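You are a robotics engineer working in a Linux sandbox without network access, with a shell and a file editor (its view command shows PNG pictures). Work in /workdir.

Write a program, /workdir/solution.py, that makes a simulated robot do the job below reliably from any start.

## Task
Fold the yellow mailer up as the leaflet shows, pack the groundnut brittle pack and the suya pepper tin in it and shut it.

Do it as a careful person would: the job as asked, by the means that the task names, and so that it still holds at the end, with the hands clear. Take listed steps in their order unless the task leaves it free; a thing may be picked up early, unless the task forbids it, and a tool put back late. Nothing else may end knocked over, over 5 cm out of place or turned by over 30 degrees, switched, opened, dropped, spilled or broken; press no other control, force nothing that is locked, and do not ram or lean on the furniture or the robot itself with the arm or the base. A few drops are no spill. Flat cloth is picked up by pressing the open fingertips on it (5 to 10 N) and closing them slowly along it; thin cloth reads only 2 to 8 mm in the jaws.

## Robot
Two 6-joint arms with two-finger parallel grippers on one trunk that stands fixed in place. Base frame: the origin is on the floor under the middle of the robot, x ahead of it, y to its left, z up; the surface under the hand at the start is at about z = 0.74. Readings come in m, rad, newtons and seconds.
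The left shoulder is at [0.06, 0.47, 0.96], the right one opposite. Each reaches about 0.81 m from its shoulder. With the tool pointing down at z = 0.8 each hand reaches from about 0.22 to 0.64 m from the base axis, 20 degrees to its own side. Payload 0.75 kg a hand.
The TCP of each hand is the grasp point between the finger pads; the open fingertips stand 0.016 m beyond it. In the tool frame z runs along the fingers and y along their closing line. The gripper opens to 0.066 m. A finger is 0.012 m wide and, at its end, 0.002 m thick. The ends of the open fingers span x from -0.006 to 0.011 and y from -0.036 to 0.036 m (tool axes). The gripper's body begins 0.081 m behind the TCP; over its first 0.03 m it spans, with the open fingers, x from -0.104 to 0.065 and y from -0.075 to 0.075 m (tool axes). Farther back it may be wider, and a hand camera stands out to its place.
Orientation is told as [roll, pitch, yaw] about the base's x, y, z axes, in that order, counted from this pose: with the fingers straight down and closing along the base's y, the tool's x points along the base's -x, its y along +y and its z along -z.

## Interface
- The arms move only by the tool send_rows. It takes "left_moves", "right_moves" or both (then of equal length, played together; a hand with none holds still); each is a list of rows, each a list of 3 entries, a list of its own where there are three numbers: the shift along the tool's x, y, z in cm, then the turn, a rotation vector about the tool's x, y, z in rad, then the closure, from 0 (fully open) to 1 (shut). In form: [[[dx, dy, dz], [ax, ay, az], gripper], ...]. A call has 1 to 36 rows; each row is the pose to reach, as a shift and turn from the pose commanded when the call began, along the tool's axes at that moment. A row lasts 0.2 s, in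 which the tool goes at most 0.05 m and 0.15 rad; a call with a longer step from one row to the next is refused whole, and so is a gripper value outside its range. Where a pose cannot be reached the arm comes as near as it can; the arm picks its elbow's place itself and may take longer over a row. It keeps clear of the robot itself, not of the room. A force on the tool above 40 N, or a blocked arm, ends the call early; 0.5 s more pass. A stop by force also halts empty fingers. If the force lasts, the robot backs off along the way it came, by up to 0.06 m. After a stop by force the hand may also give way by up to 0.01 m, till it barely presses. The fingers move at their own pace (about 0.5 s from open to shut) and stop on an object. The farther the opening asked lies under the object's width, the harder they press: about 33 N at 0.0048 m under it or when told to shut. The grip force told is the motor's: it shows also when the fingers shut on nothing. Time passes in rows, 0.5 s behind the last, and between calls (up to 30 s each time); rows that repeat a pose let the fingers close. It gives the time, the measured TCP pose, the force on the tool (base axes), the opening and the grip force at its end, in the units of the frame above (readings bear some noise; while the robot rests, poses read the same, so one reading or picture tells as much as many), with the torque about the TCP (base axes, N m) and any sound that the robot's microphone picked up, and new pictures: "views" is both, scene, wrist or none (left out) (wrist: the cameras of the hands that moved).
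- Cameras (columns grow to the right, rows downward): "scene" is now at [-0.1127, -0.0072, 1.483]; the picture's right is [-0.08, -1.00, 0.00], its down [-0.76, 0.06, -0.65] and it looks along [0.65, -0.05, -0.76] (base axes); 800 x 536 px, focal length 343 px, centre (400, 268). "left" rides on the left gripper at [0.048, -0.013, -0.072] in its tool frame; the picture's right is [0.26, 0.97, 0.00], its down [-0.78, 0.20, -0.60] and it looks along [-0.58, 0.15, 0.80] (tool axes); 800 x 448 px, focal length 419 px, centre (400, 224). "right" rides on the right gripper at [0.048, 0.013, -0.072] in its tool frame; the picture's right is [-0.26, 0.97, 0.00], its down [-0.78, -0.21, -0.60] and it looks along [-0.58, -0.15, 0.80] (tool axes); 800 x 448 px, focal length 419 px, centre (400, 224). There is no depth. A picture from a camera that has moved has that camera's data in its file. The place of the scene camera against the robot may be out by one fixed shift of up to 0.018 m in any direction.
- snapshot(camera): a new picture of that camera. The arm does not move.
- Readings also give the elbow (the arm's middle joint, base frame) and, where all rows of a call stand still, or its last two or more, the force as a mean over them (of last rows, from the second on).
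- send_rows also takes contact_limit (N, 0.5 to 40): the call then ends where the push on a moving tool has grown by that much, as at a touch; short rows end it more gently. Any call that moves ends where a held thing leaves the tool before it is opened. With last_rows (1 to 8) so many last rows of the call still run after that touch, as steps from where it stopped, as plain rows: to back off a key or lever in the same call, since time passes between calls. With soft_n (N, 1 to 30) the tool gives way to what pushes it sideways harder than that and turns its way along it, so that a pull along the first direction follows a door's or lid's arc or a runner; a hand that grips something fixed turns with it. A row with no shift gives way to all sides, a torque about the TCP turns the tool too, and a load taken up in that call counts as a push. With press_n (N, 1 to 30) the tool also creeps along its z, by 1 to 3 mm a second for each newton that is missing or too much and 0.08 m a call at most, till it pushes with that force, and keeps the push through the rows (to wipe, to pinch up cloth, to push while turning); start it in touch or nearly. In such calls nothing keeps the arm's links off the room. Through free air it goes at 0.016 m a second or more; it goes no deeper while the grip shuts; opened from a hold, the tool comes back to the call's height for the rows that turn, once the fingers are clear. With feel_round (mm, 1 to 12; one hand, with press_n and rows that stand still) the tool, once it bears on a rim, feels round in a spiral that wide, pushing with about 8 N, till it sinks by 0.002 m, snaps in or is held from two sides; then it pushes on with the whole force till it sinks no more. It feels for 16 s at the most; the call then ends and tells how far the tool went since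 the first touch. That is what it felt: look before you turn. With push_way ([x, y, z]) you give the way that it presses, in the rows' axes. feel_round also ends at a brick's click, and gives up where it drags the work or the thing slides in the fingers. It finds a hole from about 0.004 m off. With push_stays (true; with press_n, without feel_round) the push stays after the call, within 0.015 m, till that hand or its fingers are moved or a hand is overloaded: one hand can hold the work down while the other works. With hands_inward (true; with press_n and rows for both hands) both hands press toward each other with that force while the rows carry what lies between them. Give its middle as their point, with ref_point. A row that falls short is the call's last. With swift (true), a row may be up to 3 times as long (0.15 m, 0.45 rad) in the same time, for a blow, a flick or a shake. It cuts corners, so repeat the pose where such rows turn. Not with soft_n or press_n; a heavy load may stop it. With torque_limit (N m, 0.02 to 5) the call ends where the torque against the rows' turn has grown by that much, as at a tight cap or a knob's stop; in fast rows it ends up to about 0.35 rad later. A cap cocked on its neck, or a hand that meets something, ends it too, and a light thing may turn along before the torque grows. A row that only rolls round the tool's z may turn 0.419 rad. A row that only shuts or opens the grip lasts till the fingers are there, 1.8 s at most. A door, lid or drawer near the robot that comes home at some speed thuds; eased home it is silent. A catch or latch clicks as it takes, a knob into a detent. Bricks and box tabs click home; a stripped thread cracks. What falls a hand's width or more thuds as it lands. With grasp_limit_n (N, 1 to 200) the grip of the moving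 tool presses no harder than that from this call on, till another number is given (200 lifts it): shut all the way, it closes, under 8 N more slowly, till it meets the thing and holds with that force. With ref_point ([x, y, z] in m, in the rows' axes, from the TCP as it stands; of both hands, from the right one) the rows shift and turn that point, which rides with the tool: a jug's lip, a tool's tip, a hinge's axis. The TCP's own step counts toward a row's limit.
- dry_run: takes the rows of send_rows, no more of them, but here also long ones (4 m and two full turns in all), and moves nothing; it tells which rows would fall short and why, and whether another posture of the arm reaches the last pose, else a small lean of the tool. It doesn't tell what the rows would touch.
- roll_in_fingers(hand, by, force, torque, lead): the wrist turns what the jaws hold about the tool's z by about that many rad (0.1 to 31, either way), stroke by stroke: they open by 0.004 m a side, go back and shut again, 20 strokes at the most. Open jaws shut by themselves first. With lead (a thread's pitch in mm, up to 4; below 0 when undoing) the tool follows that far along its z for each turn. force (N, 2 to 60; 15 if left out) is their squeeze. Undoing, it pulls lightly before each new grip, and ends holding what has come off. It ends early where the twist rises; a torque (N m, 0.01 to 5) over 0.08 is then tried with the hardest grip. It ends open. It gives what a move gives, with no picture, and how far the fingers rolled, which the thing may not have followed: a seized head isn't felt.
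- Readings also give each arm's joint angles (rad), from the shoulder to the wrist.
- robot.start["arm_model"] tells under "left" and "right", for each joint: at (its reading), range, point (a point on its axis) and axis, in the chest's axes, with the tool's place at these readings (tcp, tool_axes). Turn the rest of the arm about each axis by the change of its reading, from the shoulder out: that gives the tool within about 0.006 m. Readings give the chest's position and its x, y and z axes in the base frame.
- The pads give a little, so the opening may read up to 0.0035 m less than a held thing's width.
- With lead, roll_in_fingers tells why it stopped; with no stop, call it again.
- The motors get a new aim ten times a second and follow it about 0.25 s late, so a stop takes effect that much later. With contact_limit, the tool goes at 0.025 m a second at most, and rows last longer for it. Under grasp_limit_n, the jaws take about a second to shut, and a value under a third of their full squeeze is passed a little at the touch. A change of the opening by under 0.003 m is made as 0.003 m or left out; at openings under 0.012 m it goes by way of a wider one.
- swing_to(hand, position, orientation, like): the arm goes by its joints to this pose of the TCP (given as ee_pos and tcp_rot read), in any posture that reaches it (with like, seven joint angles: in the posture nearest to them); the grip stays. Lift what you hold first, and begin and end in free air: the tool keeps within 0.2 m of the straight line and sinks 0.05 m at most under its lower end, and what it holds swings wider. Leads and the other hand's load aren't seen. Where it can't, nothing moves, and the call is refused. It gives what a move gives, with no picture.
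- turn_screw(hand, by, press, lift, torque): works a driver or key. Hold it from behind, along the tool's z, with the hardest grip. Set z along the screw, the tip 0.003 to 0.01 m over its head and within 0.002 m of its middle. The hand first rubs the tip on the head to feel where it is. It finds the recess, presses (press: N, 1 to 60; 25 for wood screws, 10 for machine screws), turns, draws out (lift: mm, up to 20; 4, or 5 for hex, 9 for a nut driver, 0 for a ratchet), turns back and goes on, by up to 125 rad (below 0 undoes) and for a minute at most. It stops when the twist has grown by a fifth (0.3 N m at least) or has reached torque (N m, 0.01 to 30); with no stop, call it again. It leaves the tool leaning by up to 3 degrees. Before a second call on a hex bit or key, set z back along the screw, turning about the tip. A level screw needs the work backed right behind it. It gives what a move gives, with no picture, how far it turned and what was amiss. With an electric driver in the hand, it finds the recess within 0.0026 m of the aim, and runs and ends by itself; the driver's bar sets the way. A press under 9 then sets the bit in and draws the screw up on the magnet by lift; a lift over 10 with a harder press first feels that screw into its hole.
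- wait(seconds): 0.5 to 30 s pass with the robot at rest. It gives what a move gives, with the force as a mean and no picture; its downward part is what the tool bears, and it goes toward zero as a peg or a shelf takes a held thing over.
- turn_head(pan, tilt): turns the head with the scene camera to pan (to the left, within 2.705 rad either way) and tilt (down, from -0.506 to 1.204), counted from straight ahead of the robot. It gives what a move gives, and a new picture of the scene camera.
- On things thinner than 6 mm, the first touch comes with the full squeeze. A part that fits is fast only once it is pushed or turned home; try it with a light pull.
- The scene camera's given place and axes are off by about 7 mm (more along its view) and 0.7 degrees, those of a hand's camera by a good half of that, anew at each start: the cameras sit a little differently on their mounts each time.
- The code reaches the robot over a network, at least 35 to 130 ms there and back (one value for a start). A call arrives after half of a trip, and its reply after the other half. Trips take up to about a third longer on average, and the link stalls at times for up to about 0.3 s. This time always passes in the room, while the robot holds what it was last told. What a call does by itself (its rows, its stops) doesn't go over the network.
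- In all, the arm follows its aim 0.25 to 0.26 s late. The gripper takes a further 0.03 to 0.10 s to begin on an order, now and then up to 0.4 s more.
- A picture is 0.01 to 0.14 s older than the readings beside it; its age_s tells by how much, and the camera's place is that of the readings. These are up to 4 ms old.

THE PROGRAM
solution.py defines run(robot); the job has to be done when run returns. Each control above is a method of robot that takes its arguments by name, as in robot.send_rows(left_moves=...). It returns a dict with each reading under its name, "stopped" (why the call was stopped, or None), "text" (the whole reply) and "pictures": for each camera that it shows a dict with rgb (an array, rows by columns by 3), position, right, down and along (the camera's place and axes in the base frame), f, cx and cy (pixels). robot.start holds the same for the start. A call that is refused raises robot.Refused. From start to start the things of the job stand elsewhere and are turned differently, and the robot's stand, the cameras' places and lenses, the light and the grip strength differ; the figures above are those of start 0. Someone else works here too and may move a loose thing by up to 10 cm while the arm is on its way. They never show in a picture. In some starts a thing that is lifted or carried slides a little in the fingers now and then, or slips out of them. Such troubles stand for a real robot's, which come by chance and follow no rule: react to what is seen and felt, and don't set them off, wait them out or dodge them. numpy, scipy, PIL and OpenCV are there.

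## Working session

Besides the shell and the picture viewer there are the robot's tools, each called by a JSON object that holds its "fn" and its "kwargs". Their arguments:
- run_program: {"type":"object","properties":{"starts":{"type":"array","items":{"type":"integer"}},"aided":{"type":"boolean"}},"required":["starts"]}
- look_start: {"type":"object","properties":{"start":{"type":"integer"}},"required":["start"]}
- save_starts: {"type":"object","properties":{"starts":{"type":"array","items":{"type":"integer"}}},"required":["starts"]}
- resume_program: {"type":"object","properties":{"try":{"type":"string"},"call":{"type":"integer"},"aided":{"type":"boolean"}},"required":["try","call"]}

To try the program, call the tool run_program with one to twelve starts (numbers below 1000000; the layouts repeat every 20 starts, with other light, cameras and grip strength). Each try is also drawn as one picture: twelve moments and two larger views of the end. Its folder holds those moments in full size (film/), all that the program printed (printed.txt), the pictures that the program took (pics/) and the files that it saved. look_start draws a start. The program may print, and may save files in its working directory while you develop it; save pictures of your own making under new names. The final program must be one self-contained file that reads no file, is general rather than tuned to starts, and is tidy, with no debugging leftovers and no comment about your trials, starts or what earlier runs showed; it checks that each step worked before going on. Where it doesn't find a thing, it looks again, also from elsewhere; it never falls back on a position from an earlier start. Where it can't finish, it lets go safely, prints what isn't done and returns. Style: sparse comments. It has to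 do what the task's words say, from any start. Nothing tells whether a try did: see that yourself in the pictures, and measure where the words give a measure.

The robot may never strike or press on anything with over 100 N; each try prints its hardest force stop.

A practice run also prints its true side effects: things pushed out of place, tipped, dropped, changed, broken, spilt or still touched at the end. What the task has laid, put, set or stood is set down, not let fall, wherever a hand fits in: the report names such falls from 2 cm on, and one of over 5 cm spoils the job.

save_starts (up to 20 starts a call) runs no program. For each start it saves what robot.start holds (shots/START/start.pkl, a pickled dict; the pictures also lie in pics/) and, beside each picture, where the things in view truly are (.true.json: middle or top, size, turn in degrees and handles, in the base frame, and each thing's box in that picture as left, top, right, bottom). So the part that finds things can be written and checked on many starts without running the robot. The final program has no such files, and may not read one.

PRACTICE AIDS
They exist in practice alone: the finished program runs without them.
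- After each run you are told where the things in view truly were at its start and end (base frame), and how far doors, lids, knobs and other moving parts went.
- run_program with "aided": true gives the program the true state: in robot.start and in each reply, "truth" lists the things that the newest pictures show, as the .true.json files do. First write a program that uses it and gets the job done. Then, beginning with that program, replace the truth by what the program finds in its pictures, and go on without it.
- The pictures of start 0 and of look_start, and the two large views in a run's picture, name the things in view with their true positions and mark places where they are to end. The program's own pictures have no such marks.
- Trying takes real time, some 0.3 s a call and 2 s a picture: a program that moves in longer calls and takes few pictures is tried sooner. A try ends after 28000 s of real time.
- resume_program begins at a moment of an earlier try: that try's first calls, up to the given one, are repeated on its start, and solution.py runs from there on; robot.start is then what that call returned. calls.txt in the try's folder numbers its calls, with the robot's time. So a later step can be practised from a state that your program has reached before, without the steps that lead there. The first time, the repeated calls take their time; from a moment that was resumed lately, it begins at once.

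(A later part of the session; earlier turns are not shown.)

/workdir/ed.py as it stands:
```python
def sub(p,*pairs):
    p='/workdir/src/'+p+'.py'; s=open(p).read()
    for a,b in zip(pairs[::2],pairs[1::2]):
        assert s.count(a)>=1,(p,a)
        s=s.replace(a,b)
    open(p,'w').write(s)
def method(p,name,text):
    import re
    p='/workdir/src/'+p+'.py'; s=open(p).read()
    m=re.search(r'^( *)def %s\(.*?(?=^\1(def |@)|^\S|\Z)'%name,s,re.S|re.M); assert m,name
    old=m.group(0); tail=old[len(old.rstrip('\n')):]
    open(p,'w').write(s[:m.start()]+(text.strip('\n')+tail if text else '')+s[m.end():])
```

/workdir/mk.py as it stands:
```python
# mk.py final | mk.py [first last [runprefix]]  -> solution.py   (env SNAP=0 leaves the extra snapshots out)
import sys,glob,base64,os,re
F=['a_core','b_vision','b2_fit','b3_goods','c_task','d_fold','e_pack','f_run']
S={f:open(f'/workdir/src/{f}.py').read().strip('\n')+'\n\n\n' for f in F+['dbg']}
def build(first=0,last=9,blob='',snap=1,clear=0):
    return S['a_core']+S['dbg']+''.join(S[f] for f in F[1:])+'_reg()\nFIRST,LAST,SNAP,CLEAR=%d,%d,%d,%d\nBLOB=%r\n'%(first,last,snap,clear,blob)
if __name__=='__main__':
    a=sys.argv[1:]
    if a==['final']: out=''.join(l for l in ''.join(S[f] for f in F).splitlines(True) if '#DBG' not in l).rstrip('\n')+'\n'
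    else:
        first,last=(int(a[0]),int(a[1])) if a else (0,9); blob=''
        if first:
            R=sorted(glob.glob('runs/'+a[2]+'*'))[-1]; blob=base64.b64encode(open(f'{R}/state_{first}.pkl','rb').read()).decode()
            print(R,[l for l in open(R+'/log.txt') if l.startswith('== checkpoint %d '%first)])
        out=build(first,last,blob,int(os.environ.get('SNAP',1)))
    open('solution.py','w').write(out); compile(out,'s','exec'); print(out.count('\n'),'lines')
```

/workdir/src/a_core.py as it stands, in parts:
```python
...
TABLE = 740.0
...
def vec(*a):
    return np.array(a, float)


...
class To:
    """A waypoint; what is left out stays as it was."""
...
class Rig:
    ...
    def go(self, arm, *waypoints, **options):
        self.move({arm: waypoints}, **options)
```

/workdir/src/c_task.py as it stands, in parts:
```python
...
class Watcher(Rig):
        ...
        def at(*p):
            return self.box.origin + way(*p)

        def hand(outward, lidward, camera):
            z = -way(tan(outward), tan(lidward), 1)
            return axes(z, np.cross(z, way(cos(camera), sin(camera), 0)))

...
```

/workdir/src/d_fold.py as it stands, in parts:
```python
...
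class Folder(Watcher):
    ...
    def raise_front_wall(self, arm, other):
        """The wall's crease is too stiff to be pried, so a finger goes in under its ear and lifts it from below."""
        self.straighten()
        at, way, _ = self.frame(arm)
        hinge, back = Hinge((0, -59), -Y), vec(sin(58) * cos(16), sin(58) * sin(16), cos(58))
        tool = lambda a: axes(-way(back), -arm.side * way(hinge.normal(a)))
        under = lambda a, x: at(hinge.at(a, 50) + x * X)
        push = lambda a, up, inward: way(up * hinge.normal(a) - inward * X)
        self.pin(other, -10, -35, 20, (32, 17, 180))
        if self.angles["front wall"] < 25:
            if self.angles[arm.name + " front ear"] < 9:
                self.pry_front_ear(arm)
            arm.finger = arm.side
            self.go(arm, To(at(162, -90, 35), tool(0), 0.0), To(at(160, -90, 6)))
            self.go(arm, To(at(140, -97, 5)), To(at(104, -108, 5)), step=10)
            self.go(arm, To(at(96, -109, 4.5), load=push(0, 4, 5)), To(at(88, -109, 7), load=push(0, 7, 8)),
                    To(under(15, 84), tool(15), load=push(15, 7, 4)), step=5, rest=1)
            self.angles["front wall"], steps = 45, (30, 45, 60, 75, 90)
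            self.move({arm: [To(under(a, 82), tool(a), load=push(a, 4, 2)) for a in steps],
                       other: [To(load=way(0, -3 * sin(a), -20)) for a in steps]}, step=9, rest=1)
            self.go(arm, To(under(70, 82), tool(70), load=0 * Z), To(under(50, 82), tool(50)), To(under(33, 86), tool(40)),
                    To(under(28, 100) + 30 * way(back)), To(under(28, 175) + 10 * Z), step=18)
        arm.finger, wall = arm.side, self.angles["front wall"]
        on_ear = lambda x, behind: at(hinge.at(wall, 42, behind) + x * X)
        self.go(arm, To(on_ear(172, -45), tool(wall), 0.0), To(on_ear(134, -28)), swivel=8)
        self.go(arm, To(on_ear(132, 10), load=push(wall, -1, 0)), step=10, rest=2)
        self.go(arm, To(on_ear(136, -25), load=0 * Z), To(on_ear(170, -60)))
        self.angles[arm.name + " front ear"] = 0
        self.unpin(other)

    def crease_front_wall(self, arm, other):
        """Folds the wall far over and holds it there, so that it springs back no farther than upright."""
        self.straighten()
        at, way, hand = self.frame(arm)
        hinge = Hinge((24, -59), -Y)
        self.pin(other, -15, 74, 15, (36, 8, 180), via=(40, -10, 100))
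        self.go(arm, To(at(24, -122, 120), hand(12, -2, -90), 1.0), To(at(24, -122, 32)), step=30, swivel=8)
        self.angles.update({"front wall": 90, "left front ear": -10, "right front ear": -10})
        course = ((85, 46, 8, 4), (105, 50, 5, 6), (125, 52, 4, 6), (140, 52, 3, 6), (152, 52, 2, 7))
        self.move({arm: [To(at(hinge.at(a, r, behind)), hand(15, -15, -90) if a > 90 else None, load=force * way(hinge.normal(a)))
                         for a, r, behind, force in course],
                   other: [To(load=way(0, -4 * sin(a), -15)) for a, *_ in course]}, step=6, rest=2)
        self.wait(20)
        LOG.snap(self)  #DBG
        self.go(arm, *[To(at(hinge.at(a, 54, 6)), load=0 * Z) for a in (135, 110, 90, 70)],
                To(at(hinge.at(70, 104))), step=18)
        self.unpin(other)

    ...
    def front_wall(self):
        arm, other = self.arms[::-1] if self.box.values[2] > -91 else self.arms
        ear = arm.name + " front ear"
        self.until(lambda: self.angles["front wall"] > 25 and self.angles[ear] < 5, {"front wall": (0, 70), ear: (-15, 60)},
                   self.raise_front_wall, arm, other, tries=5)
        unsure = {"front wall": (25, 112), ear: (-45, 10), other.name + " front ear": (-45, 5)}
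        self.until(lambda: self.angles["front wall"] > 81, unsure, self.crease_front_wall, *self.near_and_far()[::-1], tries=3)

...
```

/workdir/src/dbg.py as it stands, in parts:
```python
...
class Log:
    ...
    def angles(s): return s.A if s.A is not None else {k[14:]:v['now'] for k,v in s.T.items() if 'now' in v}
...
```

```bash
cd /workdir; ./lg 054 170 | grep -v "rest:3\|pin:\|catch_edge:5\|pry_front_ear:6" | head -48
```

```text
  look2 r0 q0.95 (354 -1 -91) d(0.6 -1.1 0.1) 
52 catch_edge:6 |R p(149 -86 1) e(-0 -0 1) F(9 -2 4) w66   
53 pry_front_ear:5 |R p(133 -89 37) e(-4 -3 2) F(1 -1 -3) w66   # rfe=3 
  look2 r0 q0.95 (355 -1 -91) d(0.7 -0.5 -0.1) rfe=3/3
56 catch_edge:6 |R p(155 -86 -0) e(6 0 -0) F(18 -5 16) w66   
57 pry_front_ear:5 |R p(137 -86 34) e(-0 0 -1) F(3 -1 -4) w66   # rfe=41 
  look2 r0 q0.96 (355 -2 -91) d(0.8 -0.6 -0.2) rfe=11/16
59 raise_front_wall:13 |R p(161 -89 5) e(1 1 -1) F(2 -4 4) w66   
60 raise_front_wall:14 |R p(106 -106 3) e(2 2 -2) F(4 -3 3) w66   # rfe=29 
61 raise_front_wall:15 |R p(90 -105 10) e(6 3 -3) F(18 -7 0) w66   # M(355 -3 741)y-92 t0 F=16 rfe=35 
62 raise_front_wall:18 |R p(82 -60 49) e(0 0 -2) F(5 -8 3) w66 |L p(9 -34 5) e(-1 2 0) F(-6 -1 27) w0   # F=93 rfe=18 
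63 raise_front_wall:20 |R p(176 -105 34) e(1 -1 0) F(-2 5 -6) w66   # F=46 rfe=17 
64 raise_front_wall:24 |R p(134 -70 51) e(-0 -1 0) F(3 -4 3) w66   
65 raise_front_wall:25 |R p(135 -95 24) e(3 1 -0) F(-0 2 2) w66   # F=30 rfe=-3 
66 raise_front_wall:26 |R p(171 -43 74) e(1 4 1) F(-0 -0 -4) w66   # F=35 rfe=6 
  look1 r0 q0.97 (356 -2 -91) d(0.1 -0.7 0.3) F=35/35 rfe=7/6
  look2 r0 q0.95 (356 -2 -91) d(0.3 -1.2 0.3) 
72 raise_front_wall:24 |R p(134 -79 47) e(0 -1 -1) F(3 -3 3) w66   
73 raise_front_wall:25 |R p(134 -96 16) e(2 3 -1) F(-1 3 4) w66   # F=17 rfe=-1 
74 raise_front_wall:26 |R p(171 -58 73) e(1 1 -2) F(-2 6 -5) w66   # F=33 rfe=6 
  look1 r0 q0.97 (357 -2 -91) d(0.5 -0.6 0.3) F=33/33 rfe=6/6
  look2 r0 q0.96 (356 -3 -91) d(0.8 -0.8 0.3) 
80 raise_front_wall:24 |R p(133 -80 47) e(-1 -1 -1) F(4 -3 3) w66   
81 raise_front_wall:25 |R p(134 -99 15) e(2 1 -1) F(0 2 5) w66   # F=15 rfe=-1 
82 raise_front_wall:26 |R p(170 -59 74) e(0 2 -1) F(-2 4 -6) w66   # F=32 rfe=6 
  look1 r0 q0.97 (357 -4 -91) d(-0.1 -0.8 0.4) F=32/32 rfe=6/6
  look2 r0 q0.96 (357 -4 -91) d(-0.1 -1.0 0.3) 
88 raise_front_wall:24 |R p(134 -80 47) e(0 0 -0) F(4 -4 3) w66   
89 raise_front_wall:25 |R p(133 -97 14) e(1 3 -1) F(-0 3 4) w66   # F=14 rfe=-1 
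90 raise_front_wall:26 |R p(173 -61 75) e(3 1 0) F(-3 4 -5) w66   # F=30 rfe=6 
  look1 r0 q0.97 (358 -6 -91) d(0.2 -0.7 -0.5) F=31/31 rfe=6/6
  look2 r0 q0.95 (358 -6 -91) d(0.4 -1.3 -0.5) 
96 raise_front_wall:24 |R p(133 -82 49) e(-1 -1 2) F(3 -4 3) w66   
97 raise_front_wall:25 |R p(133 -100 14) e(1 0 -0) F(-1 3 4) w66   # F=13 rfe=-1 
98 raise_front_wall:26 |R p(170 -62 77) e(0 2 2) F(-4 5 -5) w66   # F=29 rfe=6 
  look1 r0 q0.97 (359 -7 -91) d(0.2 -1.2 -0.5) F=29/29 rfe=7/6
FAILED raise the front wall it did not work in 5 tries
101 withdraw:8 |L p(-337 -35 192) e(-1 1 2) F(3 5 2) w66   
102 withdraw:8 |L p(-338 -35 193) e(-1 1 3) F(3 5 0) w66   
103 withdraw:9 |L p(-338 -36 190) e(-2 -0 0) F(1 2 2) w66   
104 withdraw:8 |R p(323 -22 189) e(-1 1 -1) F(-2 4 -1) w66   
105 withdraw:8 |R p(323 -21 189) e(-1 1 -1) F(-2 5 -0) w66   
106 withdraw:9 |R p(324 -23 189) e(0 -1 -1) F(0 -0 0) w66   
```

```bash
cd /workdir; python3 - <<'E'
from ed import *
sub('d_fold','self.angles[ear] < 5','self.angles[ear] < 11',
'''        self.go(arm, To(at(24, -122, 120), hand(12, -2, -90), 1.0), To(at(24, -122, 32)), step=30, swivel=8)
''','''        wall = min(self.angles["front wall"], 80)
        before = at(hinge.at(wall, 64, 16) - 8 * Y)
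        self.go(arm, To(vec(*before[:2], TABLE + 120), hand(12, 2, -90), 1.0), To(before), step=30, swivel=8)
''',
'course = ((85, 46, 8, 4), (105,','course = ((wall, 64, 16, 1), (max(wall, 60), 57, 13, 3), (85, 49, 8, 4), (105,',
'''self.angles[arm.name + " front ear"] = 0
        self.unpin''','''self.angles.update({"front wall": wall - 10, arm.name + " front ear": 5})
        self.unpin''',
'if self.angles["front wall"] < 25:','if self.angles["front wall"] < 22:',
'self.angles["front wall"] > 25 and','self.angles["front wall"] > 22 and',
'"front wall": (25, 112)','"front wall": (22, 112)')
E
python3 mock.py 0 354 0 -90 2>&1 | tail -12;  python3 mk.py 3 9 052_start0
```

```text
crease_front_wall:8 DECK right 12
crease_front_wall:11 DECK right 12
crease_front_ear:6 DECK right 14
crease_front_ear:8 DECK right 14
crease_front_ear:6 DECK left 14
crease_front_ear:8 DECK left 14
pin:6 SING right 0.28
pin:7 SING right 0.27
raise_back_wall:16 DECK left 13
unpin:2 SING right 0.27
roll_side:14 SING right 0.28
roll_side:14 SING left 0.29
runs/052_start0 ['== checkpoint 3 call 47 t 106.8 clicks 0\n']
1714 lines
```

```bash
cd /workdir; python3 - <<'E'
from ed import *
sub('d_fold','hand(12, 2, -90)','hand(12, 5, -90)')
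E
python3 mk.py 3 9 052_start0
```

```text
runs/052_start0 ['== checkpoint 3 call 47 t 106.8 clicks 0\n']
1714 lines
```

{"fn": "resume_program", "kwargs": {"try": "052_start0", "call": 47, "aided": true}}

```text
start 0: the program ran to its end; ended at 571 s after 172 calls; force stops 1, the hardest at 40 N; side effects: none; picture: runs/055_start0/film.png
truly, at the start (base frame, m): yellow mailer middle [0.38, -0.142, 0.741], turned -28.0 degrees; groundnut brittle pack middle [0.423, -0.402, 0.749], turned 6.0 degrees; yellow mailer inside top [0.382, -0.139, 0.743], turned -28.0 degrees; suya pepper tin middle [0.564, 0.239, 0.749], turned -50.0 degrees; yellow mailer front wall middle [0.338, -0.223, 0.741], turned to 0.0 degrees (shut 90.0, open 0.0); yellow mailer right front ear middle [0.445, -0.279, 0.741], turned to -0.0 degrees (shut 90.0, open 0.0); yellow mailer left front ear middle [0.231, -0.165, 0.741], turned to -0.0 degrees (shut 90.0, open 0.0); yellow mailer left back ear middle [0.316, -0.006, 0.741], turned to 0.0 degrees (shut 90.0, open 0.0); yellow mailer right outer wall middle [0.496, -0.204, 0.741], turned to -0.0 degrees (shut 90.0, open 0.0); yellow mailer left lid wing middle [0.368, 0.07, 0.741], turned to 0.0 degrees (shut 90.0, open 0.0); yellow mailer left outer wall middle [0.265, -0.081, 0.741], turned to -0.0 degrees (shut 90.0, open 0.0); yellow mailer left wall top middle [0.233, -0.064, 0.741], turned to 0.0 degrees (shut 90.0, open 0.0); yellow mailer left inner wall middle [0.202, -0.048, 0.741], turned to 0.0 degrees (shut 90.0, open 0.0); yellow mailer right wall top middle [0.528, -0.221, 0.741], turned to 0.0 degrees (shut 90.0, open 0.0); yellow mailer back wall middle [0.423, -0.061, 0.741], turned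 to -0.0 degrees (shut 90.0, open 0.0); yellow mailer right inner wall middle [0.559, -0.237, 0.741], turned to 0.0 degrees (shut 90.0, open 0.0)
truly, at the end (base frame, m): yellow mailer middle [0.371, -0.019, 0.773], turned -93.0 degrees; groundnut brittle pack middle [0.393, -0.46, 0.749], turned 6.0 degrees; suya pepper tin middle [0.402, 0.45, 0.749], turned 0.0 degrees; yellow mailer right wall top middle [0.393, -0.159, 0.819], turned to 47.6 degrees (shut 90.0, open 0.0); yellow mailer left inner wall middle [0.381, 0.182, 0.774], turned to 0.1 degrees (shut 90.0, open 0.0); yellow mailer right inner wall middle [0.403, -0.13, 0.833], turned to 55.8 degrees (shut 90.0, open 0.0); yellow mailer right outer wall middle [0.379, -0.139, 0.794], turned to 51.6 degrees (shut 90.0, open 0.0); yellow mailer left wall top middle [0.379, 0.147, 0.774], turned to -0.0 degrees (shut 90.0, open 0.0); yellow mailer left outer wall middle [0.378, 0.111, 0.774], turned to 0.0 degrees (shut 90.0, open 0.0); yellow mailer left front ear middle [0.363, 0.075, 0.822], turned to 91.2 degrees (shut 90.0, open 0.0); yellow mailer right back ear middle [0.442, -0.121, 0.773], turned to 83.8 degrees (shut 90.0, open 0.0); yellow mailer left back ear middle [0.451, 0.073, 0.773], turned to 87.0 degrees (shut 90.0, open 0.0); yellow mailer front wall middle [0.335, -0.018, 0.834], turned to 82.4 degrees (shut 90.0, open 0.0); yellow mailer right lid wing middle [0.537, -0.139, 0.749], turned to -1.1 degrees (shut 90.0, open 0.0); yellow mailer left lid wing middle [0.548, 0.083, 0.75], turned to 0.2 degrees (shut 90.0, open 0.0); yellow mailer back wall middle [0.453, -0.024, 0.747], turned to 42.8 degrees (shut 90.0, open 0.0)
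truly, parts that move: yellow mailer front wall turns from 90 (shut) to 0 (open) degrees: 0 at the start, 0 to 150.7 on the way, 82.4 at the end; yellow mailer right front ear turns from 90 (shut) to 0 (open) degrees: -0 at the start, -37.8 to 170.2 on the way, 89.4 at the end; yellow mailer left front ear turns from 90 (shut) to 0 (open) degrees: -0 at the start, -37.8 to 169.3 on the way, 91.2 at the end; yellow mailer left back ear turns from 90 (shut) to 0 (open) degrees: 0 at the start, 0 to 166.7 on the way, 87 at the end; yellow mailer right outer wall turns from 90 (shut) to 0 (open) degrees: -0 at the start, -0 to 90.4 on the way, 51.6 at the end; yellow mailer left lid wing turns from 90 (shut) to 0 (open) degrees: 0 at the start, 0 to 0.3 on the way, 0.2 at the end; yellow mailer left outer wall turns from 90 (shut) to 0 (open) degrees: -0 at the start, -0 to 0.2 on the way, 0 at the end; yellow mailer left wall top turns from 90 (shut) to 0 (open) degrees: 0 at the start, -0.1 to 0.1 on the way, -0 at the end
Could not raise the back wall and roll one side in: it did not work in 3 tries. Not done: raise the back wall and roll one side in; roll the other side in; pack the goods; fold the lid's wings and flap; shut the lid.
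```

```bash
cd /workdir; ./lg 055 170 | sed -n '/raise_front_wall:26/,$p' | grep -v "rest:3\|pin:[46]\|catch_edge:5\|pry_front_ear:6\|clamp_front_wall:[578]\|withdraw" | head -120
```

```text
66 raise_front_wall:26 |R p(172 -44 73) e(2 3 -0) F(-0 -1 -5) w66   # F=34 rfe=5 
67 unpin:2 |L p(-57 -1 112) e(-0 2 1) F(5 7 -3) w0   # M(355 -4 742)y-92 t0 
  look1 r0 q0.97 (357 -2 -92) d(-0.1 -0.3 -0.1) F=35/34 rfe=6/5
  look2 r0 q0.96 (357 -2 -92) d(-0.3 -0.2 -0.0) 
71 pin:7 |R p(-16 75 5) e(-1 1 0) F(7 -5 21) w0   # M(356 -3 742)y-92 t0 
72 crease_front_wall:8 |L p(-25 -129 22) e(-1 -0 -2) F(1 2 4) w0   
73 crease_front_wall:11 |L p(-22 -20 31) e(2 -6 4) F(-14 -14 20) w0 |R p(-15 77 5) e(0 3 0) F(4 -1 18) w0   # M(360 -6 741)y-91 t0 F=144 lfe=-13 rfe=-14 
snap # F=151 lfe=-38 rfe=-38 
76 crease_front_wall:16 |L p(-26 -95 99) e(-2 1 -0) F(0 -0 -4) w0   # M(360 -6 742)y-91 t0 F=90 lfe=-19 rfe=-17 
77 unpin:2 |R p(61 93 109) e(0 5 0) F(-6 8 -3) w0   # M(360 -5 741)y-91 t0 rt=1 
  look1 r0 q0.96 (362 -3 -91) d(0.3 0.3 0.1) F=93/90 rfe=-16/-17 lfe=-17/-19
== checkpoint 4 call 78 t 206.4 clicks 0
  look2 r0 q0.94 (362 -4 -90) d(0.9 -0.1 0.2) 
82 clamp_front_wall:9 |L p(-34 -60 5) e(1 -1 0) F(-9 -5 27) w3   # M(360 -5 742)y-91 t0 F=92 
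83 crease_front_ear:6 |R p(130 -92 26) e(1 -1 1) F(4 -3 3) w54  DECK right 14  # F=91 
84 crease_front_ear:8 |R p(61 -35 23) e(-1 1 -2) F(5 -4 2) w51  DECK right 14  # M(360 -6 742)y-91 t0 rfe=150 
85 crease_front_ear:10 |R p(63 -52 23) e(1 1 -2) F(6 -4 1) w9   # F=90 rfe=170 
86 crease_front_ear:12 |R p(150 -23 110) e(0 -1 0) F(-5 4 -2) w52   # rfe=92 
88 catch_edge:6 |R p(149 86 -1) e(0 -0 -1) F(11 -7 7) w66   
89 crease_back_ear:6 |R p(104 95 53) e(1 9 14) F(-1 5 8) w65   # M(364 -3 741)y-88 t0 F=89 rbe=74 
90 crease_back_ear:9 |R p(58 84 10) e(-2 -2 -1) F(5 -6 3) w64   # M(364 -3 742)y-88 t0 rbe=167 
91 crease_back_ear:11 |R p(128 87 139) e(-1 1 -0) F(1 -1 -5) w65   # rbe=87 
92 crease_ears:7 |L p(-34 -59 5) e(1 0 1) F(-2 -2 0) w13  left hand out of reach, approached as far as the arm can: row 1 (row 1: the arm can't take that pose from this p
STOPPED out of reach
  look1 r0 q0.92 (364 7 -89) d(-0.0 -0.4 0.2) rfe=91/91 rbe=87/87 F=92/89
  look2 r0 q0.89 (363 8 -90) d(-0.7 -1.0 0.0) 
103 clamp_front_wall:9 |R p(34 -59 4) e(-1 1 -1) F(-6 5 11) w0   # M(353 6 741)y-91 t0 lfe=-15 
104 crease_front_ear:6 |L p(-129 -87 27) e(-1 5 2) F(-5 -2 4) w52  DECK left 14  # M(351 6 742)y-90 t0 F=69 lfe=-13 
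105 crease_front_ear:8 |L p(-61 -37 24) e(1 -1 -1) F(-5 -3 3) w52   # M(358 -4 741)y-96 t0 F=76 lfe=-5 
106 crease_front_ear:10 |L p(-61 -58 23) e(1 -5 -2) F(-4 -4 3) w10   # M(359 -5 741)y-97 t0 
107 crease_front_ear:12 |L p(-149 -24 111) e(1 -2 1) F(4 3 -4) w52   
109 catch_edge:6 |L p(-143 81 -1) e(6 -5 -1) F(-7 -5 3) w64   
110 crease_back_ear:6 |L p(-100 85 43) e(4 -1 3) F(8 10 -4) w64   # M(360 -6 742)y-97 t0 lfe=-9 
111 crease_back_ear:9 |L p(-60 84 9) e(1 -2 -2) F(-7 -7 3) w64   # M(360 -6 741)y-97 t0 
112 crease_back_ear:11 |L p(-130 87 140) e(-1 1 1) F(2 2 -4) w64   
113 crease_ears:7 |R p(40 -62 4) e(5 -3 -1) F(15 -9 29) w27   # M(354 -5 741)y-98 t0 F=73 
114 crease_ears:8 |R p(77 -65 128) e(-2 -1 2) F(-7 5 -2) w26   # M(357 -2 742)y-98 t0 
  look1 r35 q0.93 (358 0 -97) d(0.1 -0.7 0.2) lfe=-4/-9 lbe=1/0 F=73/73
116 slide:15 |L p(-185 -1 14) e(0 -1 1) F(-0 3 3) w0 |R p(187 -0 14) e(2 -0 1) F(-1 1 4) w0   
  look1 r0 q0.90 (359 0 -97) d(0.1 -0.6 0.2) 
117 slide:18 |L p(-186 -2 2) e(-1 -2 -3) F(-1 -1 10) w0 |R p(187 -1 4) e(2 -1 -1) F(5 -3 15) w0   # M(357 -1 742)y-98 t0 rt=0 
118 slide:23 |L p(-187 -37 2) e(-5 -3 -3) F(1 5 -1) w0 |R p(181 21 4) e(-3 -3 -1) F(5 -9 14) w0   # M(354 4 742)y-90 t0 
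119 slide:25 |L p(-187 -8 32) e(-2 -3 -2) F(-0 -1 -5) w0 |R p(183 5 35) e(-2 2 1) F(-1 1 -4) w0   
  look1 r0 q0.93 (356 6 -90) d(0.5 0.1 -0.3) 
  look2 r0 q0.89 (355 6 -90) d(-0.3 -0.8 -0.6) 
124 clamp_front_wall:9 |R p(34 -57 4) e(-1 2 -1) F(2 0 20) w2   # F=88 
125 crease_front_ear:6 |L p(-132 -88 24) e(0 0 -1) F(-4 -3 3) w54  DECK left 14  
126 crease_front_ear:8 |L p(-62 -37 24) e(0 -1 -1) F(-5 -2 2) w51  DECK left 14  # lfe=151 
127 crease_front_ear:10 |L p(-61 -52 25) e(1 1 -0) F(-5 -4 2) w10   # M(356 5 742)y-90 t0 lfe=169 
128 crease_front_ear:12 |L p(-151 -22 109) e(-1 0 -1) F(4 4 -2) w52   # lfe=92 
130 catch_edge:6 |L p(-150 86 -2) e(-1 0 -2) F(-11 -4 2) w66   # M(357 5 742)y-90 t0 
131 crease_back_ear:6 |L p(-100 89 54) e(3 3 14) F(4 7 4) w65   # M(358 3 741)y-91 t0 lbe=84 
132 crease_back_ear:9 |L p(-59 84 9) e(1 -2 -1) F(-5 -7 3) w65   # M(358 3 742)y-91 t0 lbe=167 
133 crease_back_ear:11 |L p(-128 84 140) e(0 -2 0) F(1 0 -4) w65   # lbe=87 
134 crease_ears:7 |R p(32 -64 3) e(-3 -4 -1) F(4 -3 23) w26   # M(362 5 742)y-91 t0 F=86 
135 crease_ears:8 |R p(78 -64 128) e(-2 -0 1) F(-6 4 -2) w27   # M(363 6 742)y-91 t0 
  look1 r0 q0.90 (365 8 -91) d(0.3 -0.3 0.0) lfe=93/92 lbe=88/87 F=87/86
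== checkpoint 5 call 136 t 363.6 clicks 0
  look2 r0 q0.87 (365 8 -91) d(-0.3 -0.6 -0.1) 
139 pin:7 |R p(36 26 4) e(-2 2 -1) F(1 -1 21) w0   # M(363 6 741)y-91 t0 
140 raise_back_wall:11 |L p(-121 83 122) e(-1 1 -0) F(-6 -7 -1) w27   
141 raise_back_wall:12 |L p(-96 88 33) e(-1 -4 -5) F(-5 -6 2) w27   
142 raise_back_wall:13 |L p(-94 89 33) e(1 -3 -4) F(-1 -2 4) w2   # lbe=90 
143 raise_back_wall:16 |L p(-93 40 45) e(2 -6 -4) F(2 2 5) w2   # M(361 7 741)y-89 t0 B=59 lbe=89 
144 raise_back_wall:23 |L p(-94 69 45) e(1 -4 -3) F(-8 -8 -0) w2   # M(362 6 741)y-90 t0 B=26 lbe=90 
145 raise_back_wall:24 |L p(-94 69 45) e(1 -4 -3) F(2 1 0) w27   # B=22 lbe=87 
146 raise_back_wall:25 |L p(-92 76 87) e(3 1 -1) F(-0 -1 -4) w27   
  look1 r0 q0.86 (364 8 -90) d(0.2 -0.4 -0.5) B=22/22
147 raise_back_wall:12 |L p(-97 75 44) e(-2 -1 -4) F(-7 -8 2) w27   
148 raise_back_wall:13 |L p(-95 75 43) e(-0 -1 -4) F(-9 -11 2) w2   # lbe=90 
149 raise_back_wall:16 |L p(-93 21 35) e(2 -4 -2) F(0 -0 8) w2  DECK left 13  # M(360 7 741)y-89 t0 B=86 lfe=91 lbe=89 
150 raise_back_wall:23 |L p(-96 58 47) e(-1 -2 -3) F(-8 -7 -1) w2   # M(361 7 741)y-90 t0 B=41 lbe=90 
151 raise_back_wall:24 |L p(-96 58 47) e(-1 -2 -3) F(2 2 1) w27   # B=35 lbe=87 
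152 raise_back_wall:25 |L p(-94 61 91) e(1 -2 1) F(-0 0 -6) w27   
  look1 r0 q0.88 (363 8 -90) d(0.8 -0.2 0.1) B=35/35
153 raise_back_wall:12 |L p(-95 65 51) e(-0 -0 1) F(2 1 3) w27   
154 raise_back_wall:13 |L p(-95 64 49) e(-0 -1 -1) F(5 6 7) w2   # lbe=90 
155 raise_back_wall:16 |L p(-91 18 34) e(4 -3 2) F(1 -1 13) w2  DECK left 14  # B=92 
156 raise_back_wall:20 |L p(-92 18 34) e(3 -3 2) F(1 0 24) w2  DECK left 14  
157 unpin:2 |R p(77 -25 117) e(-2 1 0) F(-7 3 -3) w0   
159 bend_lid_back:4 |R p(32 33 225) e(2 1 1) F(7 -4 -2) w0   
160 bend_lid_back:5 |R p(31 142 199) e(1 3 -2) F(8 -7 1) w0   # lid=-36 tuck=-4 
161 bend_lid_back:6 |R p(149 20 227) e(-1 3 3) F(-7 4 -0) w0   # lid=-15 tuck=-2 
  look1 r0 q0.91 (364 8 -89) d(0.7 0.5 0.4) B=94/92 lid=-18/-15
164 catch_edge:6 |R p(239 -1 -0) e(6 -1 -0) F(13 -6 12) w66   
165 raise_side:8 |R p(176 -1 73) e(-4 -1 1) F(-5 7 -4) w66   # rt=6 ri=11 
166 raise_side:11 |R p(81 -5 114) e(-4 -5 1) F(5 -4 2) w66   
167 raise_side:12 |R p(251 -1 80) e(1 -1 -0) F(-2 6 -4) w66   
  look1 r0 q0.89 (363 9 -90) d(-0.2 -0.3 0.1) ro=2/-0
169 catch_edge:6 |R p(236 -0 -0) e(3 -0 -0) F(10 -4 11) w66   
170 raise_side:8 |R p(179 -3 70) e(-1 -3 -2) F(-3 5 -2) w66   # ro=16 rt=26 ri=32 
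171 raise_side:11 |R p(83 -1 113) e(-2 -1 0) F(5 -5 1) w66   # rt=20 ri=25 
172 raise_side:12 |R p(251 2 82) e(1 2 2) F(-2 6 -5) w66   # rt=11 ri=14 
  look1 r35 q0.77 (361 10 -90) d(-0.6 -1.7 -0.2) ro=43/16
173 roll_side:5 |R p(229 -5 72) e(1 0 2) F(2 -4 2) w60   # ro=36 
174 roll_side:6 |R p(98 -7 86) e(-2 -2 1) F(4 -5 4) w60   # rbe=89 ro=86 rt=12 
175 roll_side:7 |R p(80 -8 79) e(-2 -3 -1) F(7 -4 5) w60   # lfe=90 rbe=90 ro=90 rt=31 ri=32 rw=-3 
176 roll_side:8 |R p(79 -8 71) e(-4 -3 -1) F(-2 0 10) w62   # rt=44 ri=44 
177 nod:3 |L p(-92 22 36) e(2 -2 1) F(-1 -2 1) w2   # B=88 rbe=89 ro=84 rt=74 ri=40 rw=-1 
178 roll_side:11 |R p(82 -8 54) e(-0 -3 -7) F(0 -3 9) w62   # rfe=89 ro=88 rt=93 ri=46 
snap # M(362 6 742)y-90 t0 ro=89 rt=98 ri=41 
181 roll_side:14 |R p(73 -5 14) e(-3 0 2) F(-3 1 4) w30   # M(363 7 742)y-90 t1 F=87 B=87 ri=63 
182 roll_side:19 |R p(91 -2 15) e(-2 3 3) F(-7 3 2) w8   # M(366 11 742)y-90 t0 rfe=90 lbe=91 ro=90 rt=70 ri=110 
183 roll_side:20 |R p(92 -4 13) e(-1 1 1) F(-2 0 -2) w39   # M(364 10 742)y-90 t0 B=86 ri=109 
184 roll_side:21 |R p(90 -28 100) e(-0 2 0) F(1 0 -5) w39   
185 press_ridge:3 |R p(91 -3 75) e(-1 0 -1) F(-1 0 3) w21   # M(363 10 742)y-91 t0 
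186 press_ridge:4 |R p(90 -3 72) e(-2 0 5) F(3 -3 32) w20   # M(363 10 742)y-90 t0 B=87 rt=69 
187 first_side:13 |L p(-92 27 39) e(1 3 4) F(-2 -1 -3) w27   # M(363 10 741)y-90 t0 B=83 lbe=87 rt=70 
188 first_side:14 |L p(-92 -43 125) e(1 -0 2) F(7 3 -3) w27   # lid=-14 
189 first_side:15 |R p(94 -3 125) e(2 -0 -0) F(-0 -1 -5) w21   # rt=69 
  look1 r0 q0.91 (367 11 -90) d(1.4 1.4 -0.0) B=85/83 lid=-18/-14 ro=90/90 rt=71/69 ri=89/109
  look2 r0 q0.89 (366 10 -89) d(2.1 1.2 0.4) 
193 pin:7 |R p(35 25 9) e(-3 1 4) F(5 -5 30) w0   # M(364 12 741)y-90 t0 rt=70 
194 raise_back_wall:11 |L p(-119 17 122) e(1 2 -0) F(-5 -3 2) w27   
195 raise_back_wall:12 |L p(-97 25 37) e(-2 -1 -1) F(-2 -1 3) w27   
196 raise_back_wall:13 |L p(-96 24 37) e(-1 -1 -1) F(-3 -2 3) w2   # lbe=89 
197 raise_back_wall:16 |L p(-93 24 36) e(2 14 28) F(-1 -2 5) w2 STOP stopped in row 13 (left hand): the force on the tool passed its limit at 40 N (the readings are from 
STOPPED stopped in row 13 (left hand): the force on the tool passed its limit at 40 N (the readings are from after the stop); the commanded pose is now the measured one
  look1 r35 q0.65 (368 -2 -91) d(-14.8 -5.0 1.9) B=12/43 lid=-18/-14 ro=73/52 rt=0/48 ri=0/56
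  look2 r35 q0.90 (364 -15 -93) d(-1.6 -8.8 -0.3) 
```

```bash
cd /workdir; ./lg 055 420 | sed -n '/^92 /,/^103 /p' | cut -c1-420; ls runs/055_start0/pics | tr '\n' ' ' | cut -c1-1500
```

```text
92 crease_ears:7 |L p(-34 -59 5) e(1 0 1) F(-2 -2 0) w13  left hand out of reach, approached as far as the arm can: row 1 (row 1: the arm can't take that pose from this posture; short by 0.0 m and 0.052 rad) # M(367 -4 742)y-89 t0 
STOPPED out of reach
93 withdraw:8 |R p(128 88 140) e(-1 2 1) F(-0 1 -4) w65   
94 withdraw:8 |R p(145 86 186) e(-2 0 0) F(-1 1 -4) w65   
95 withdraw:9 |R p(326 -29 185) e(-1 1 -5) F(-3 5 -0) w65   
96 withdraw:8 |L p(-33 -60 5) e(0 -0 -0) F(-2 -2 0) w26   
97 withdraw:8 |L p(-64 -69 126) e(-13 -8 -24) F(-1 2 -4) w26   # M(362 5 742)y-90 t0 rfe=91 
98 withdraw:9 |L p(-333 -35 184) e(1 -0 -6) F(5 6 -1) w26   
  look1 r0 q0.92 (364 7 -89) d(-0.0 -0.4 0.2) rfe=91/91 rbe=87/87 F=92/89
100 clamp_front_wall:5 |R p(57 -60 130) e(-2 -0 -0) F(5 -5 0) w35   
  look2 r0 q0.89 (363 8 -90) d(-0.7 -1.0 0.0) 
101 clamp_front_wall:7 |R p(38 -59 60) e(-2 -0 1) F(5 -3 2) w35   # F=86 
102 clamp_front_wall:8 |R p(35 -59 10) e(0 1 0) F(-0 1 3) w10   # M(353 5 742)y-91 t0 F=72 lfe=-16 
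103 clamp_front_wall:9 |R p(34 -59 4) e(-1 1 -1) F(-6 5 11) w0   # M(353 6 741)y-91 t0 lfe=-15 
065_scene.json 065_scene.png 066_left.json 066_left.png 066_scene.json 066_scene.png 073_right.json 073_right.png 073_scene.json 073_scene.png 077_right.json 077_right.png 077_scene.json 077_scene.png 089_scene.json 089_scene.png 090_right.json 090_right.png 090_scene.json 090_scene.png 098_scene.json 098_scene.png 101_scene.json 101_scene.png 102_left.json 102_left.png 102_scene.json 102_scene.png 125_scene.json 125_scene.png 126_right.json 126_right.png 126_scene.json 126_scene.png 143_scene.json 143_scene.png 144_scene.json 144_scene.png 148_scene.json 148_scene.png 149_right.json 149_right.png 149_scene.json 149_scene.png 166_scene.json 166_scene.png 167_right.json 167_right.png 167_scene.json 167_scene.png 177_scene.json 177_scene.png 183_scene.json 183_scene.png 194_scene.json 194_scene.png 199_scene.json 199_scene.png 204_scene.json 204_scene.png 213_scene.json 213_scene.png 223_scene.json 223_scene.png 224_right.json 224_right.png 224_scene.json 224_scene.png 237_scene.json 237_scene.png 238_right.json 238_right.png 238_scene.json 238_scene.png 245_scene.json 245_scene.png 
```

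```bash
cd /workdir; ls runs/045*/ runs/055*/ | head -60 | tr '\n' ' '; echo; tail -22 runs/045*/log.txt | cut -c1-190; echo; cut -c1-190 runs/046*/log.txt | tail -36
```

```text
runs/045_start12/: calls.txt film film.png log.txt pics printed.txt solution.py state_click.pkl state_roll.pkl  runs/055_start0/: calls.txt film film.png log.txt look_048.pkl look_054.pkl look_058.pkl look_068.pkl look_069.pkl look_078.pkl look_079.pkl look_099.pkl look_100.pkl look_115.pkl look_116.pkl look_120.pkl look_121.pkl look_136.pkl look_137.pkl look_146.pkl look_152.pkl look_162.pkl look_167.pkl look_172.pkl look_190.pkl look_191.pkl look_204.pkl look_205.pkl look_212.pkl pics printed.txt solution.py state_4.pkl state_5.pkl 
120 r0 |R p(228 -6 71) e(0 -1 1) F(2 -4 4) w60   # M(361 -6 742)y-92 t0 F=84 B=92 lid=-15 lfe=92 rfe=92 lbe=90 rbe=91 ro=41 rt=7 ri=5 
121 r1 |R p(98 -8 85) e(-2 -3 -0) F(5 -3 2) w60   # M(361 -6 742)y-92 t0 F=84 B=92 lid=-15 lfe=92 rfe=92 lbe=90 rbe=91 ro=89 rt=8 ri=6 
122 r2 |R p(80 -8 78) e(-2 -3 -2) F(10 -4 8) w60   # M(361 -6 741)y-92 t0 F=84 B=92 lid=-15 lfe=92 rfe=92 lbe=90 rbe=91 ro=90 rt=45 ri=16 rw=-4 
123 r3 |R p(79 -8 72) e(-4 -3 -0) F(-0 -1 15) w62   # M(361 -6 741)y-92 t0 F=84 B=92 lid=-15 lfe=92 rfe=92 lbe=90 rbe=91 ro=90 rt=62 ri=17 
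124 nod |L p(-94 26 34) e(0 -0 -0) F(-1 -1 -1) w2   # M(361 -6 741)y-92 t0 F=84 B=91 lid=-15 lfe=92 rfe=92 lbe=90 rbe=91 ro=86 rt=87 ri=15 
125 r3 |R p(80 -9 53) e(-2 -4 -8) F(-1 -2 14) w62   # M(361 -6 742)y-92 t0 F=84 B=91 lid=-15 lfe=92 rfe=92 lbe=90 rbe=91 ro=88 rt=93 ri=47 
127 snap # M(361 -9 742)y-92 t1 F=86 B=90 lid=-15 lfe=91 rfe=92 lbe=89 rbe=91 ro=89 rt=98 ri=47 
128 r4 |R p(59 -8 46) e(-1 -3 -3) F(5 -2 3) w60   # M(361 -10 742)y-92 t1 F=85 B=89 lid=-15 lfe=91 rfe=92 lbe=89 rbe=91 ro=87 rt=88 ri=38 
129 r5 |R p(64 -5 24) e(-2 0 0) F(5 -2 4) w40   # M(362 -10 742)y-91 t1 F=85 B=89 lid=-15 lfe=91 rfe=92 lbe=89 rbe=91 ro=89 rt=95 ri=51 
130 r7 |R p(74 -4 14) e(-2 1 2) F(-2 1 4) w30   # M(363 -8 742)y-92 t1 F=86 B=89 lid=-15 lfe=91 rfe=90 lbe=89 rbe=91 ro=89 rt=98 ri=64 
== checkpoint roll call 130 t 361.6
131 shut |R p(93 -2 12) e(-0 3 0) F(-5 3 -1) w8   # M(366 -4 742)y-92 t1 F=85 B=88 lid=-15 lfe=91 rfe=90 lbe=90 rbe=91 ro=90 rt=74 ri=106 
132 f10 |R p(92 -2 12) e(-1 3 0) F(-5 2 -0) w9   
133 f6 |R p(93 -2 12) e(-0 3 -0) F(-4 3 -1) w9   # M(365 -4 742)y-92 t1 F=85 B=88 lid=-15 lfe=91 rfe=90 lbe=90 rbe=91 ro=90 rt=74 ri=106 
134 f3 |R p(93 -3 12) e(-0 2 0) F(-5 2 0) w9   # M(365 -4 742)y-92 t1 F=85 B=88 lid=-15 lfe=91 rfe=90 lbe=90 rbe=91 ro=90 rt=75 ri=105 
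135 open |R p(93 -3 12) e(-0 2 0) F(-4 2 -2) w39   # M(362 -6 743)y-93 t1 F=84 B=88 lid=-15 lfe=91 rfe=90 lbe=91 rbe=91 ro=90 rt=79 ri=100 
136 up |R p(90 -30 100) e(-0 0 0) F(-0 -0 -5) w39   # M(361 -6 743)y-93 t1 F=84 B=88 lid=-15 lfe=91 rfe=90 lbe=91 rbe=91 ro=90 rt=79 ri=100 
== checkpoint click call 136 t 371.4

139 p2 |R p(92 -1 126) e(-0 2 1) F(-0 1 -4) w20   # M(370 -13 744)y-87 t0 F=84 B=89 lid=-15 lfe=91 rfe=90 lbe=85 rbe=91 ro=90 rt=83 ri=96 
140 g0 |L p(-91 28 38) e(2 1 3) F(-3 -1 -3) w27   # M(369 -13 741)y-87 t0 F=84 B=89 lid=-15 lfe=91 rfe=90 lbe=85 rbe=91 ro=90 rt=83 ri=96 
141 g1 |L p(-92 -40 123) e(3 -2 -0) F(8 3 -4) w27   # M(369 -13 741)y-87 t0 F=88 B=89 lid=-15 lfe=91 rfe=90 lbe=85 rbe=91 ro=90 rt=83 ri=96 
142 move |L p(-333 -45 192) e(0 1 2) F(3 6 0) w66 |R p(325 -23 191) e(-1 -0 1) F(-2 6 -1) w66   
143 snap 
== checkpoint right call 143 t 388.2
144 over |R p(43 0 14) e(-0 0 2) F(5 -4 3) w0   
145 pin |R p(43 1 2) e(-0 1 -2) F(4 -4 16) w0   
146 pre |L p(-239 -1 9) e(1 -1 1) F(1 2 3) w66   
147 in |L p(-235 -0 -0) e(-2 -0 -0) F(-10 -5 10) w66   
148 curl |L p(-179 -0 73) e(1 -0 1) F(4 7 -4) w66   # M(369 -13 741)y-87 t0 F=88 B=89 lid=-15 lfe=91 rfe=90 lbe=85 rbe=90 lo=32 lt=14 li=11 ro=90 rt=83 ri=96 
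149 s1 |L p(-83 -3 113) e(2 -3 -0) F(-5 -6 2) w66   # M(369 -13 741)y-87 t0 F=88 B=89 lid=-14 lfe=91 rfe=90 lbe=85 rbe=90 lo=90 lt=11 li=8 ro=90 rt=83 ri=96 
150 s2 |L p(-248 -0 80) e(2 -0 0) F(2 6 -4) w66   # M(369 -13 741)y-87 t0 F=88 B=89 lid=-14 lfe=91 rfe=90 lbe=85 rbe=90 lo=90 lt=5 li=3 ro=90 rt=83 ri=96 
== checkpoint flap call 150 t 409.0
151 r0 |L p(-227 -5 70) e(1 0 0) F(-3 -4 3) w62   # M(369 -13 741)y-87 t0 F=88 B=89 lid=-14 lfe=91 rfe=90 lbe=85 rbe=90 lo=42 lt=5 li=3 ro=90 rt=83 ri=96 
152 r1 |L p(-98 -7 86) e(2 -2 1) F(-6 -5 3) w62   # M(369 -13 741)y-87 t0 F=88 B=89 lid=-14 lfe=91 rfe=90 lbe=90 rbe=90 lo=90 lt=5 li=3 ro=90 rt=83 ri=96 
153 r2 |L p(-79 -7 78) e(3 -2 -2) F(-6 -0 5) w59   # M(369 -13 741)y-87 t0 F=88 B=89 lid=-14 lfe=91 rfe=90 lbe=90 rbe=90 lo=90 lt=50 li=12 ro=90 rt=83 ri=96 
154 r3 |L p(-82 -8 64) e(1 -3 -8) F(0 -0 9) w60   # M(369 -13 741)y-87 t0 F=88 B=89 lid=-14 lfe=91 rfe=90 lbe=90 rbe=90 lo=85 lt=94 li=11 ro=90 rt=83 ri=96 
155 r3 |L p(-80 -7 56) e(2 -2 -4) F(0 -1 11) w60   # M(369 -13 741)y-87 t0 F=88 B=89 lid=-14 lfe=89 rfe=90 lbe=89 rbe=90 lo=88 lt=90 li=49 ro=90 rt=83 ri=96 
157 snap # M(369 -13 741)y-87 t0 F=88 B=89 lid=-14 lfe=89 rfe=90 lbe=89 rbe=90 lo=89 lt=98 li=42 ro=90 rt=83 ri=96 
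158 r4 |L p(-60 -9 45) e(0 -4 -4) F(-6 -2 3) w59   # M(369 -13 741)y-87 t0 F=88 B=89 lid=-14 lfe=89 rfe=90 lbe=89 rbe=90 lo=88 lt=90 li=40 ro=90 rt=83 ri=96 
159 r5 |L p(-63 -7 25) e(3 -2 1) F(-6 -2 4) w39 hands=2  # M(369 -13 741)y-87 t0 F=88 B=89 lid=-14 lfe=89 rfe=90 lbe=89 rbe=90 lo=89 lt=98 li=51 ro=90 rt=83 ri=96 
160 r7 |L p(-71 -4 19) e(5 1 7) F(4 2 8) w30 hands=2  # M(369 -13 741)y-87 t0 F=88 B=89 lid=-14 lfe=90 rfe=90 lbe=90 rbe=90 lo=90 lt=99 li=60 ro=90 rt=83 ri=96 
== checkpoint roll call 160 t 445.9
161 shut |L p(-94 -3 17) e(-1 2 5) F(0 0 3) w8   # M(370 -13 741)y-87 t0 F=87 B=88 lid=-14 lfe=90 rfe=90 lbe=90 rbe=90 lo=90 lt=73 li=108 ro=90 rt=83 ri=96 
162 open |L p(-93 -4 17) e(-0 1 5) F(2 -0 0) w39   # M(370 -13 741)y-87 t0 F=88 B=88 lid=-14 lfe=90 rfe=90 lbe=90 rbe=90 lo=90 lt=80 li=99 ro=90 rt=83 ri=96 
163 up |L p(-90 -29 101) e(-0 1 1) F(-0 -0 -4) w39  heard: click, click # M(370 -13 741)y-87 t0 F=89 B=89 lid=-14 lfe=90 rfe=90 lbe=90 rbe=90 lo=90 lt=80 li=99 ro=90 rt=83 ri=96 
164 p0 |L p(-92 -1 77) e(-0 2 1) F(3 1 3) w21   
165 p1 |L p(-92 -2 71) e(0 1 4) F(-0 -0 31) w20   # M(370 -13 741)y-87 t0 F=89 B=89 lid=-14 lfe=90 rfe=90 lbe=90 rbe=90 lo=90 lt=82 li=97 ro=90 rt=83 ri=96 
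[]
166 p2 |L p(-92 -1 126) e(0 2 1) F(-0 -0 -5) w21   
167 move |L p(-342 -23 192) e(2 2 2) F(3 5 -0) w66   
168 unpin |R p(63 -21 130) e(-0 -1 -2) F(-3 4 -4) w0   
169 move |R p(314 -58 192) e(-1 0 2) F(-2 5 -1) w66   
170 snap 
== checkpoint tray call 170 t 468.4
```

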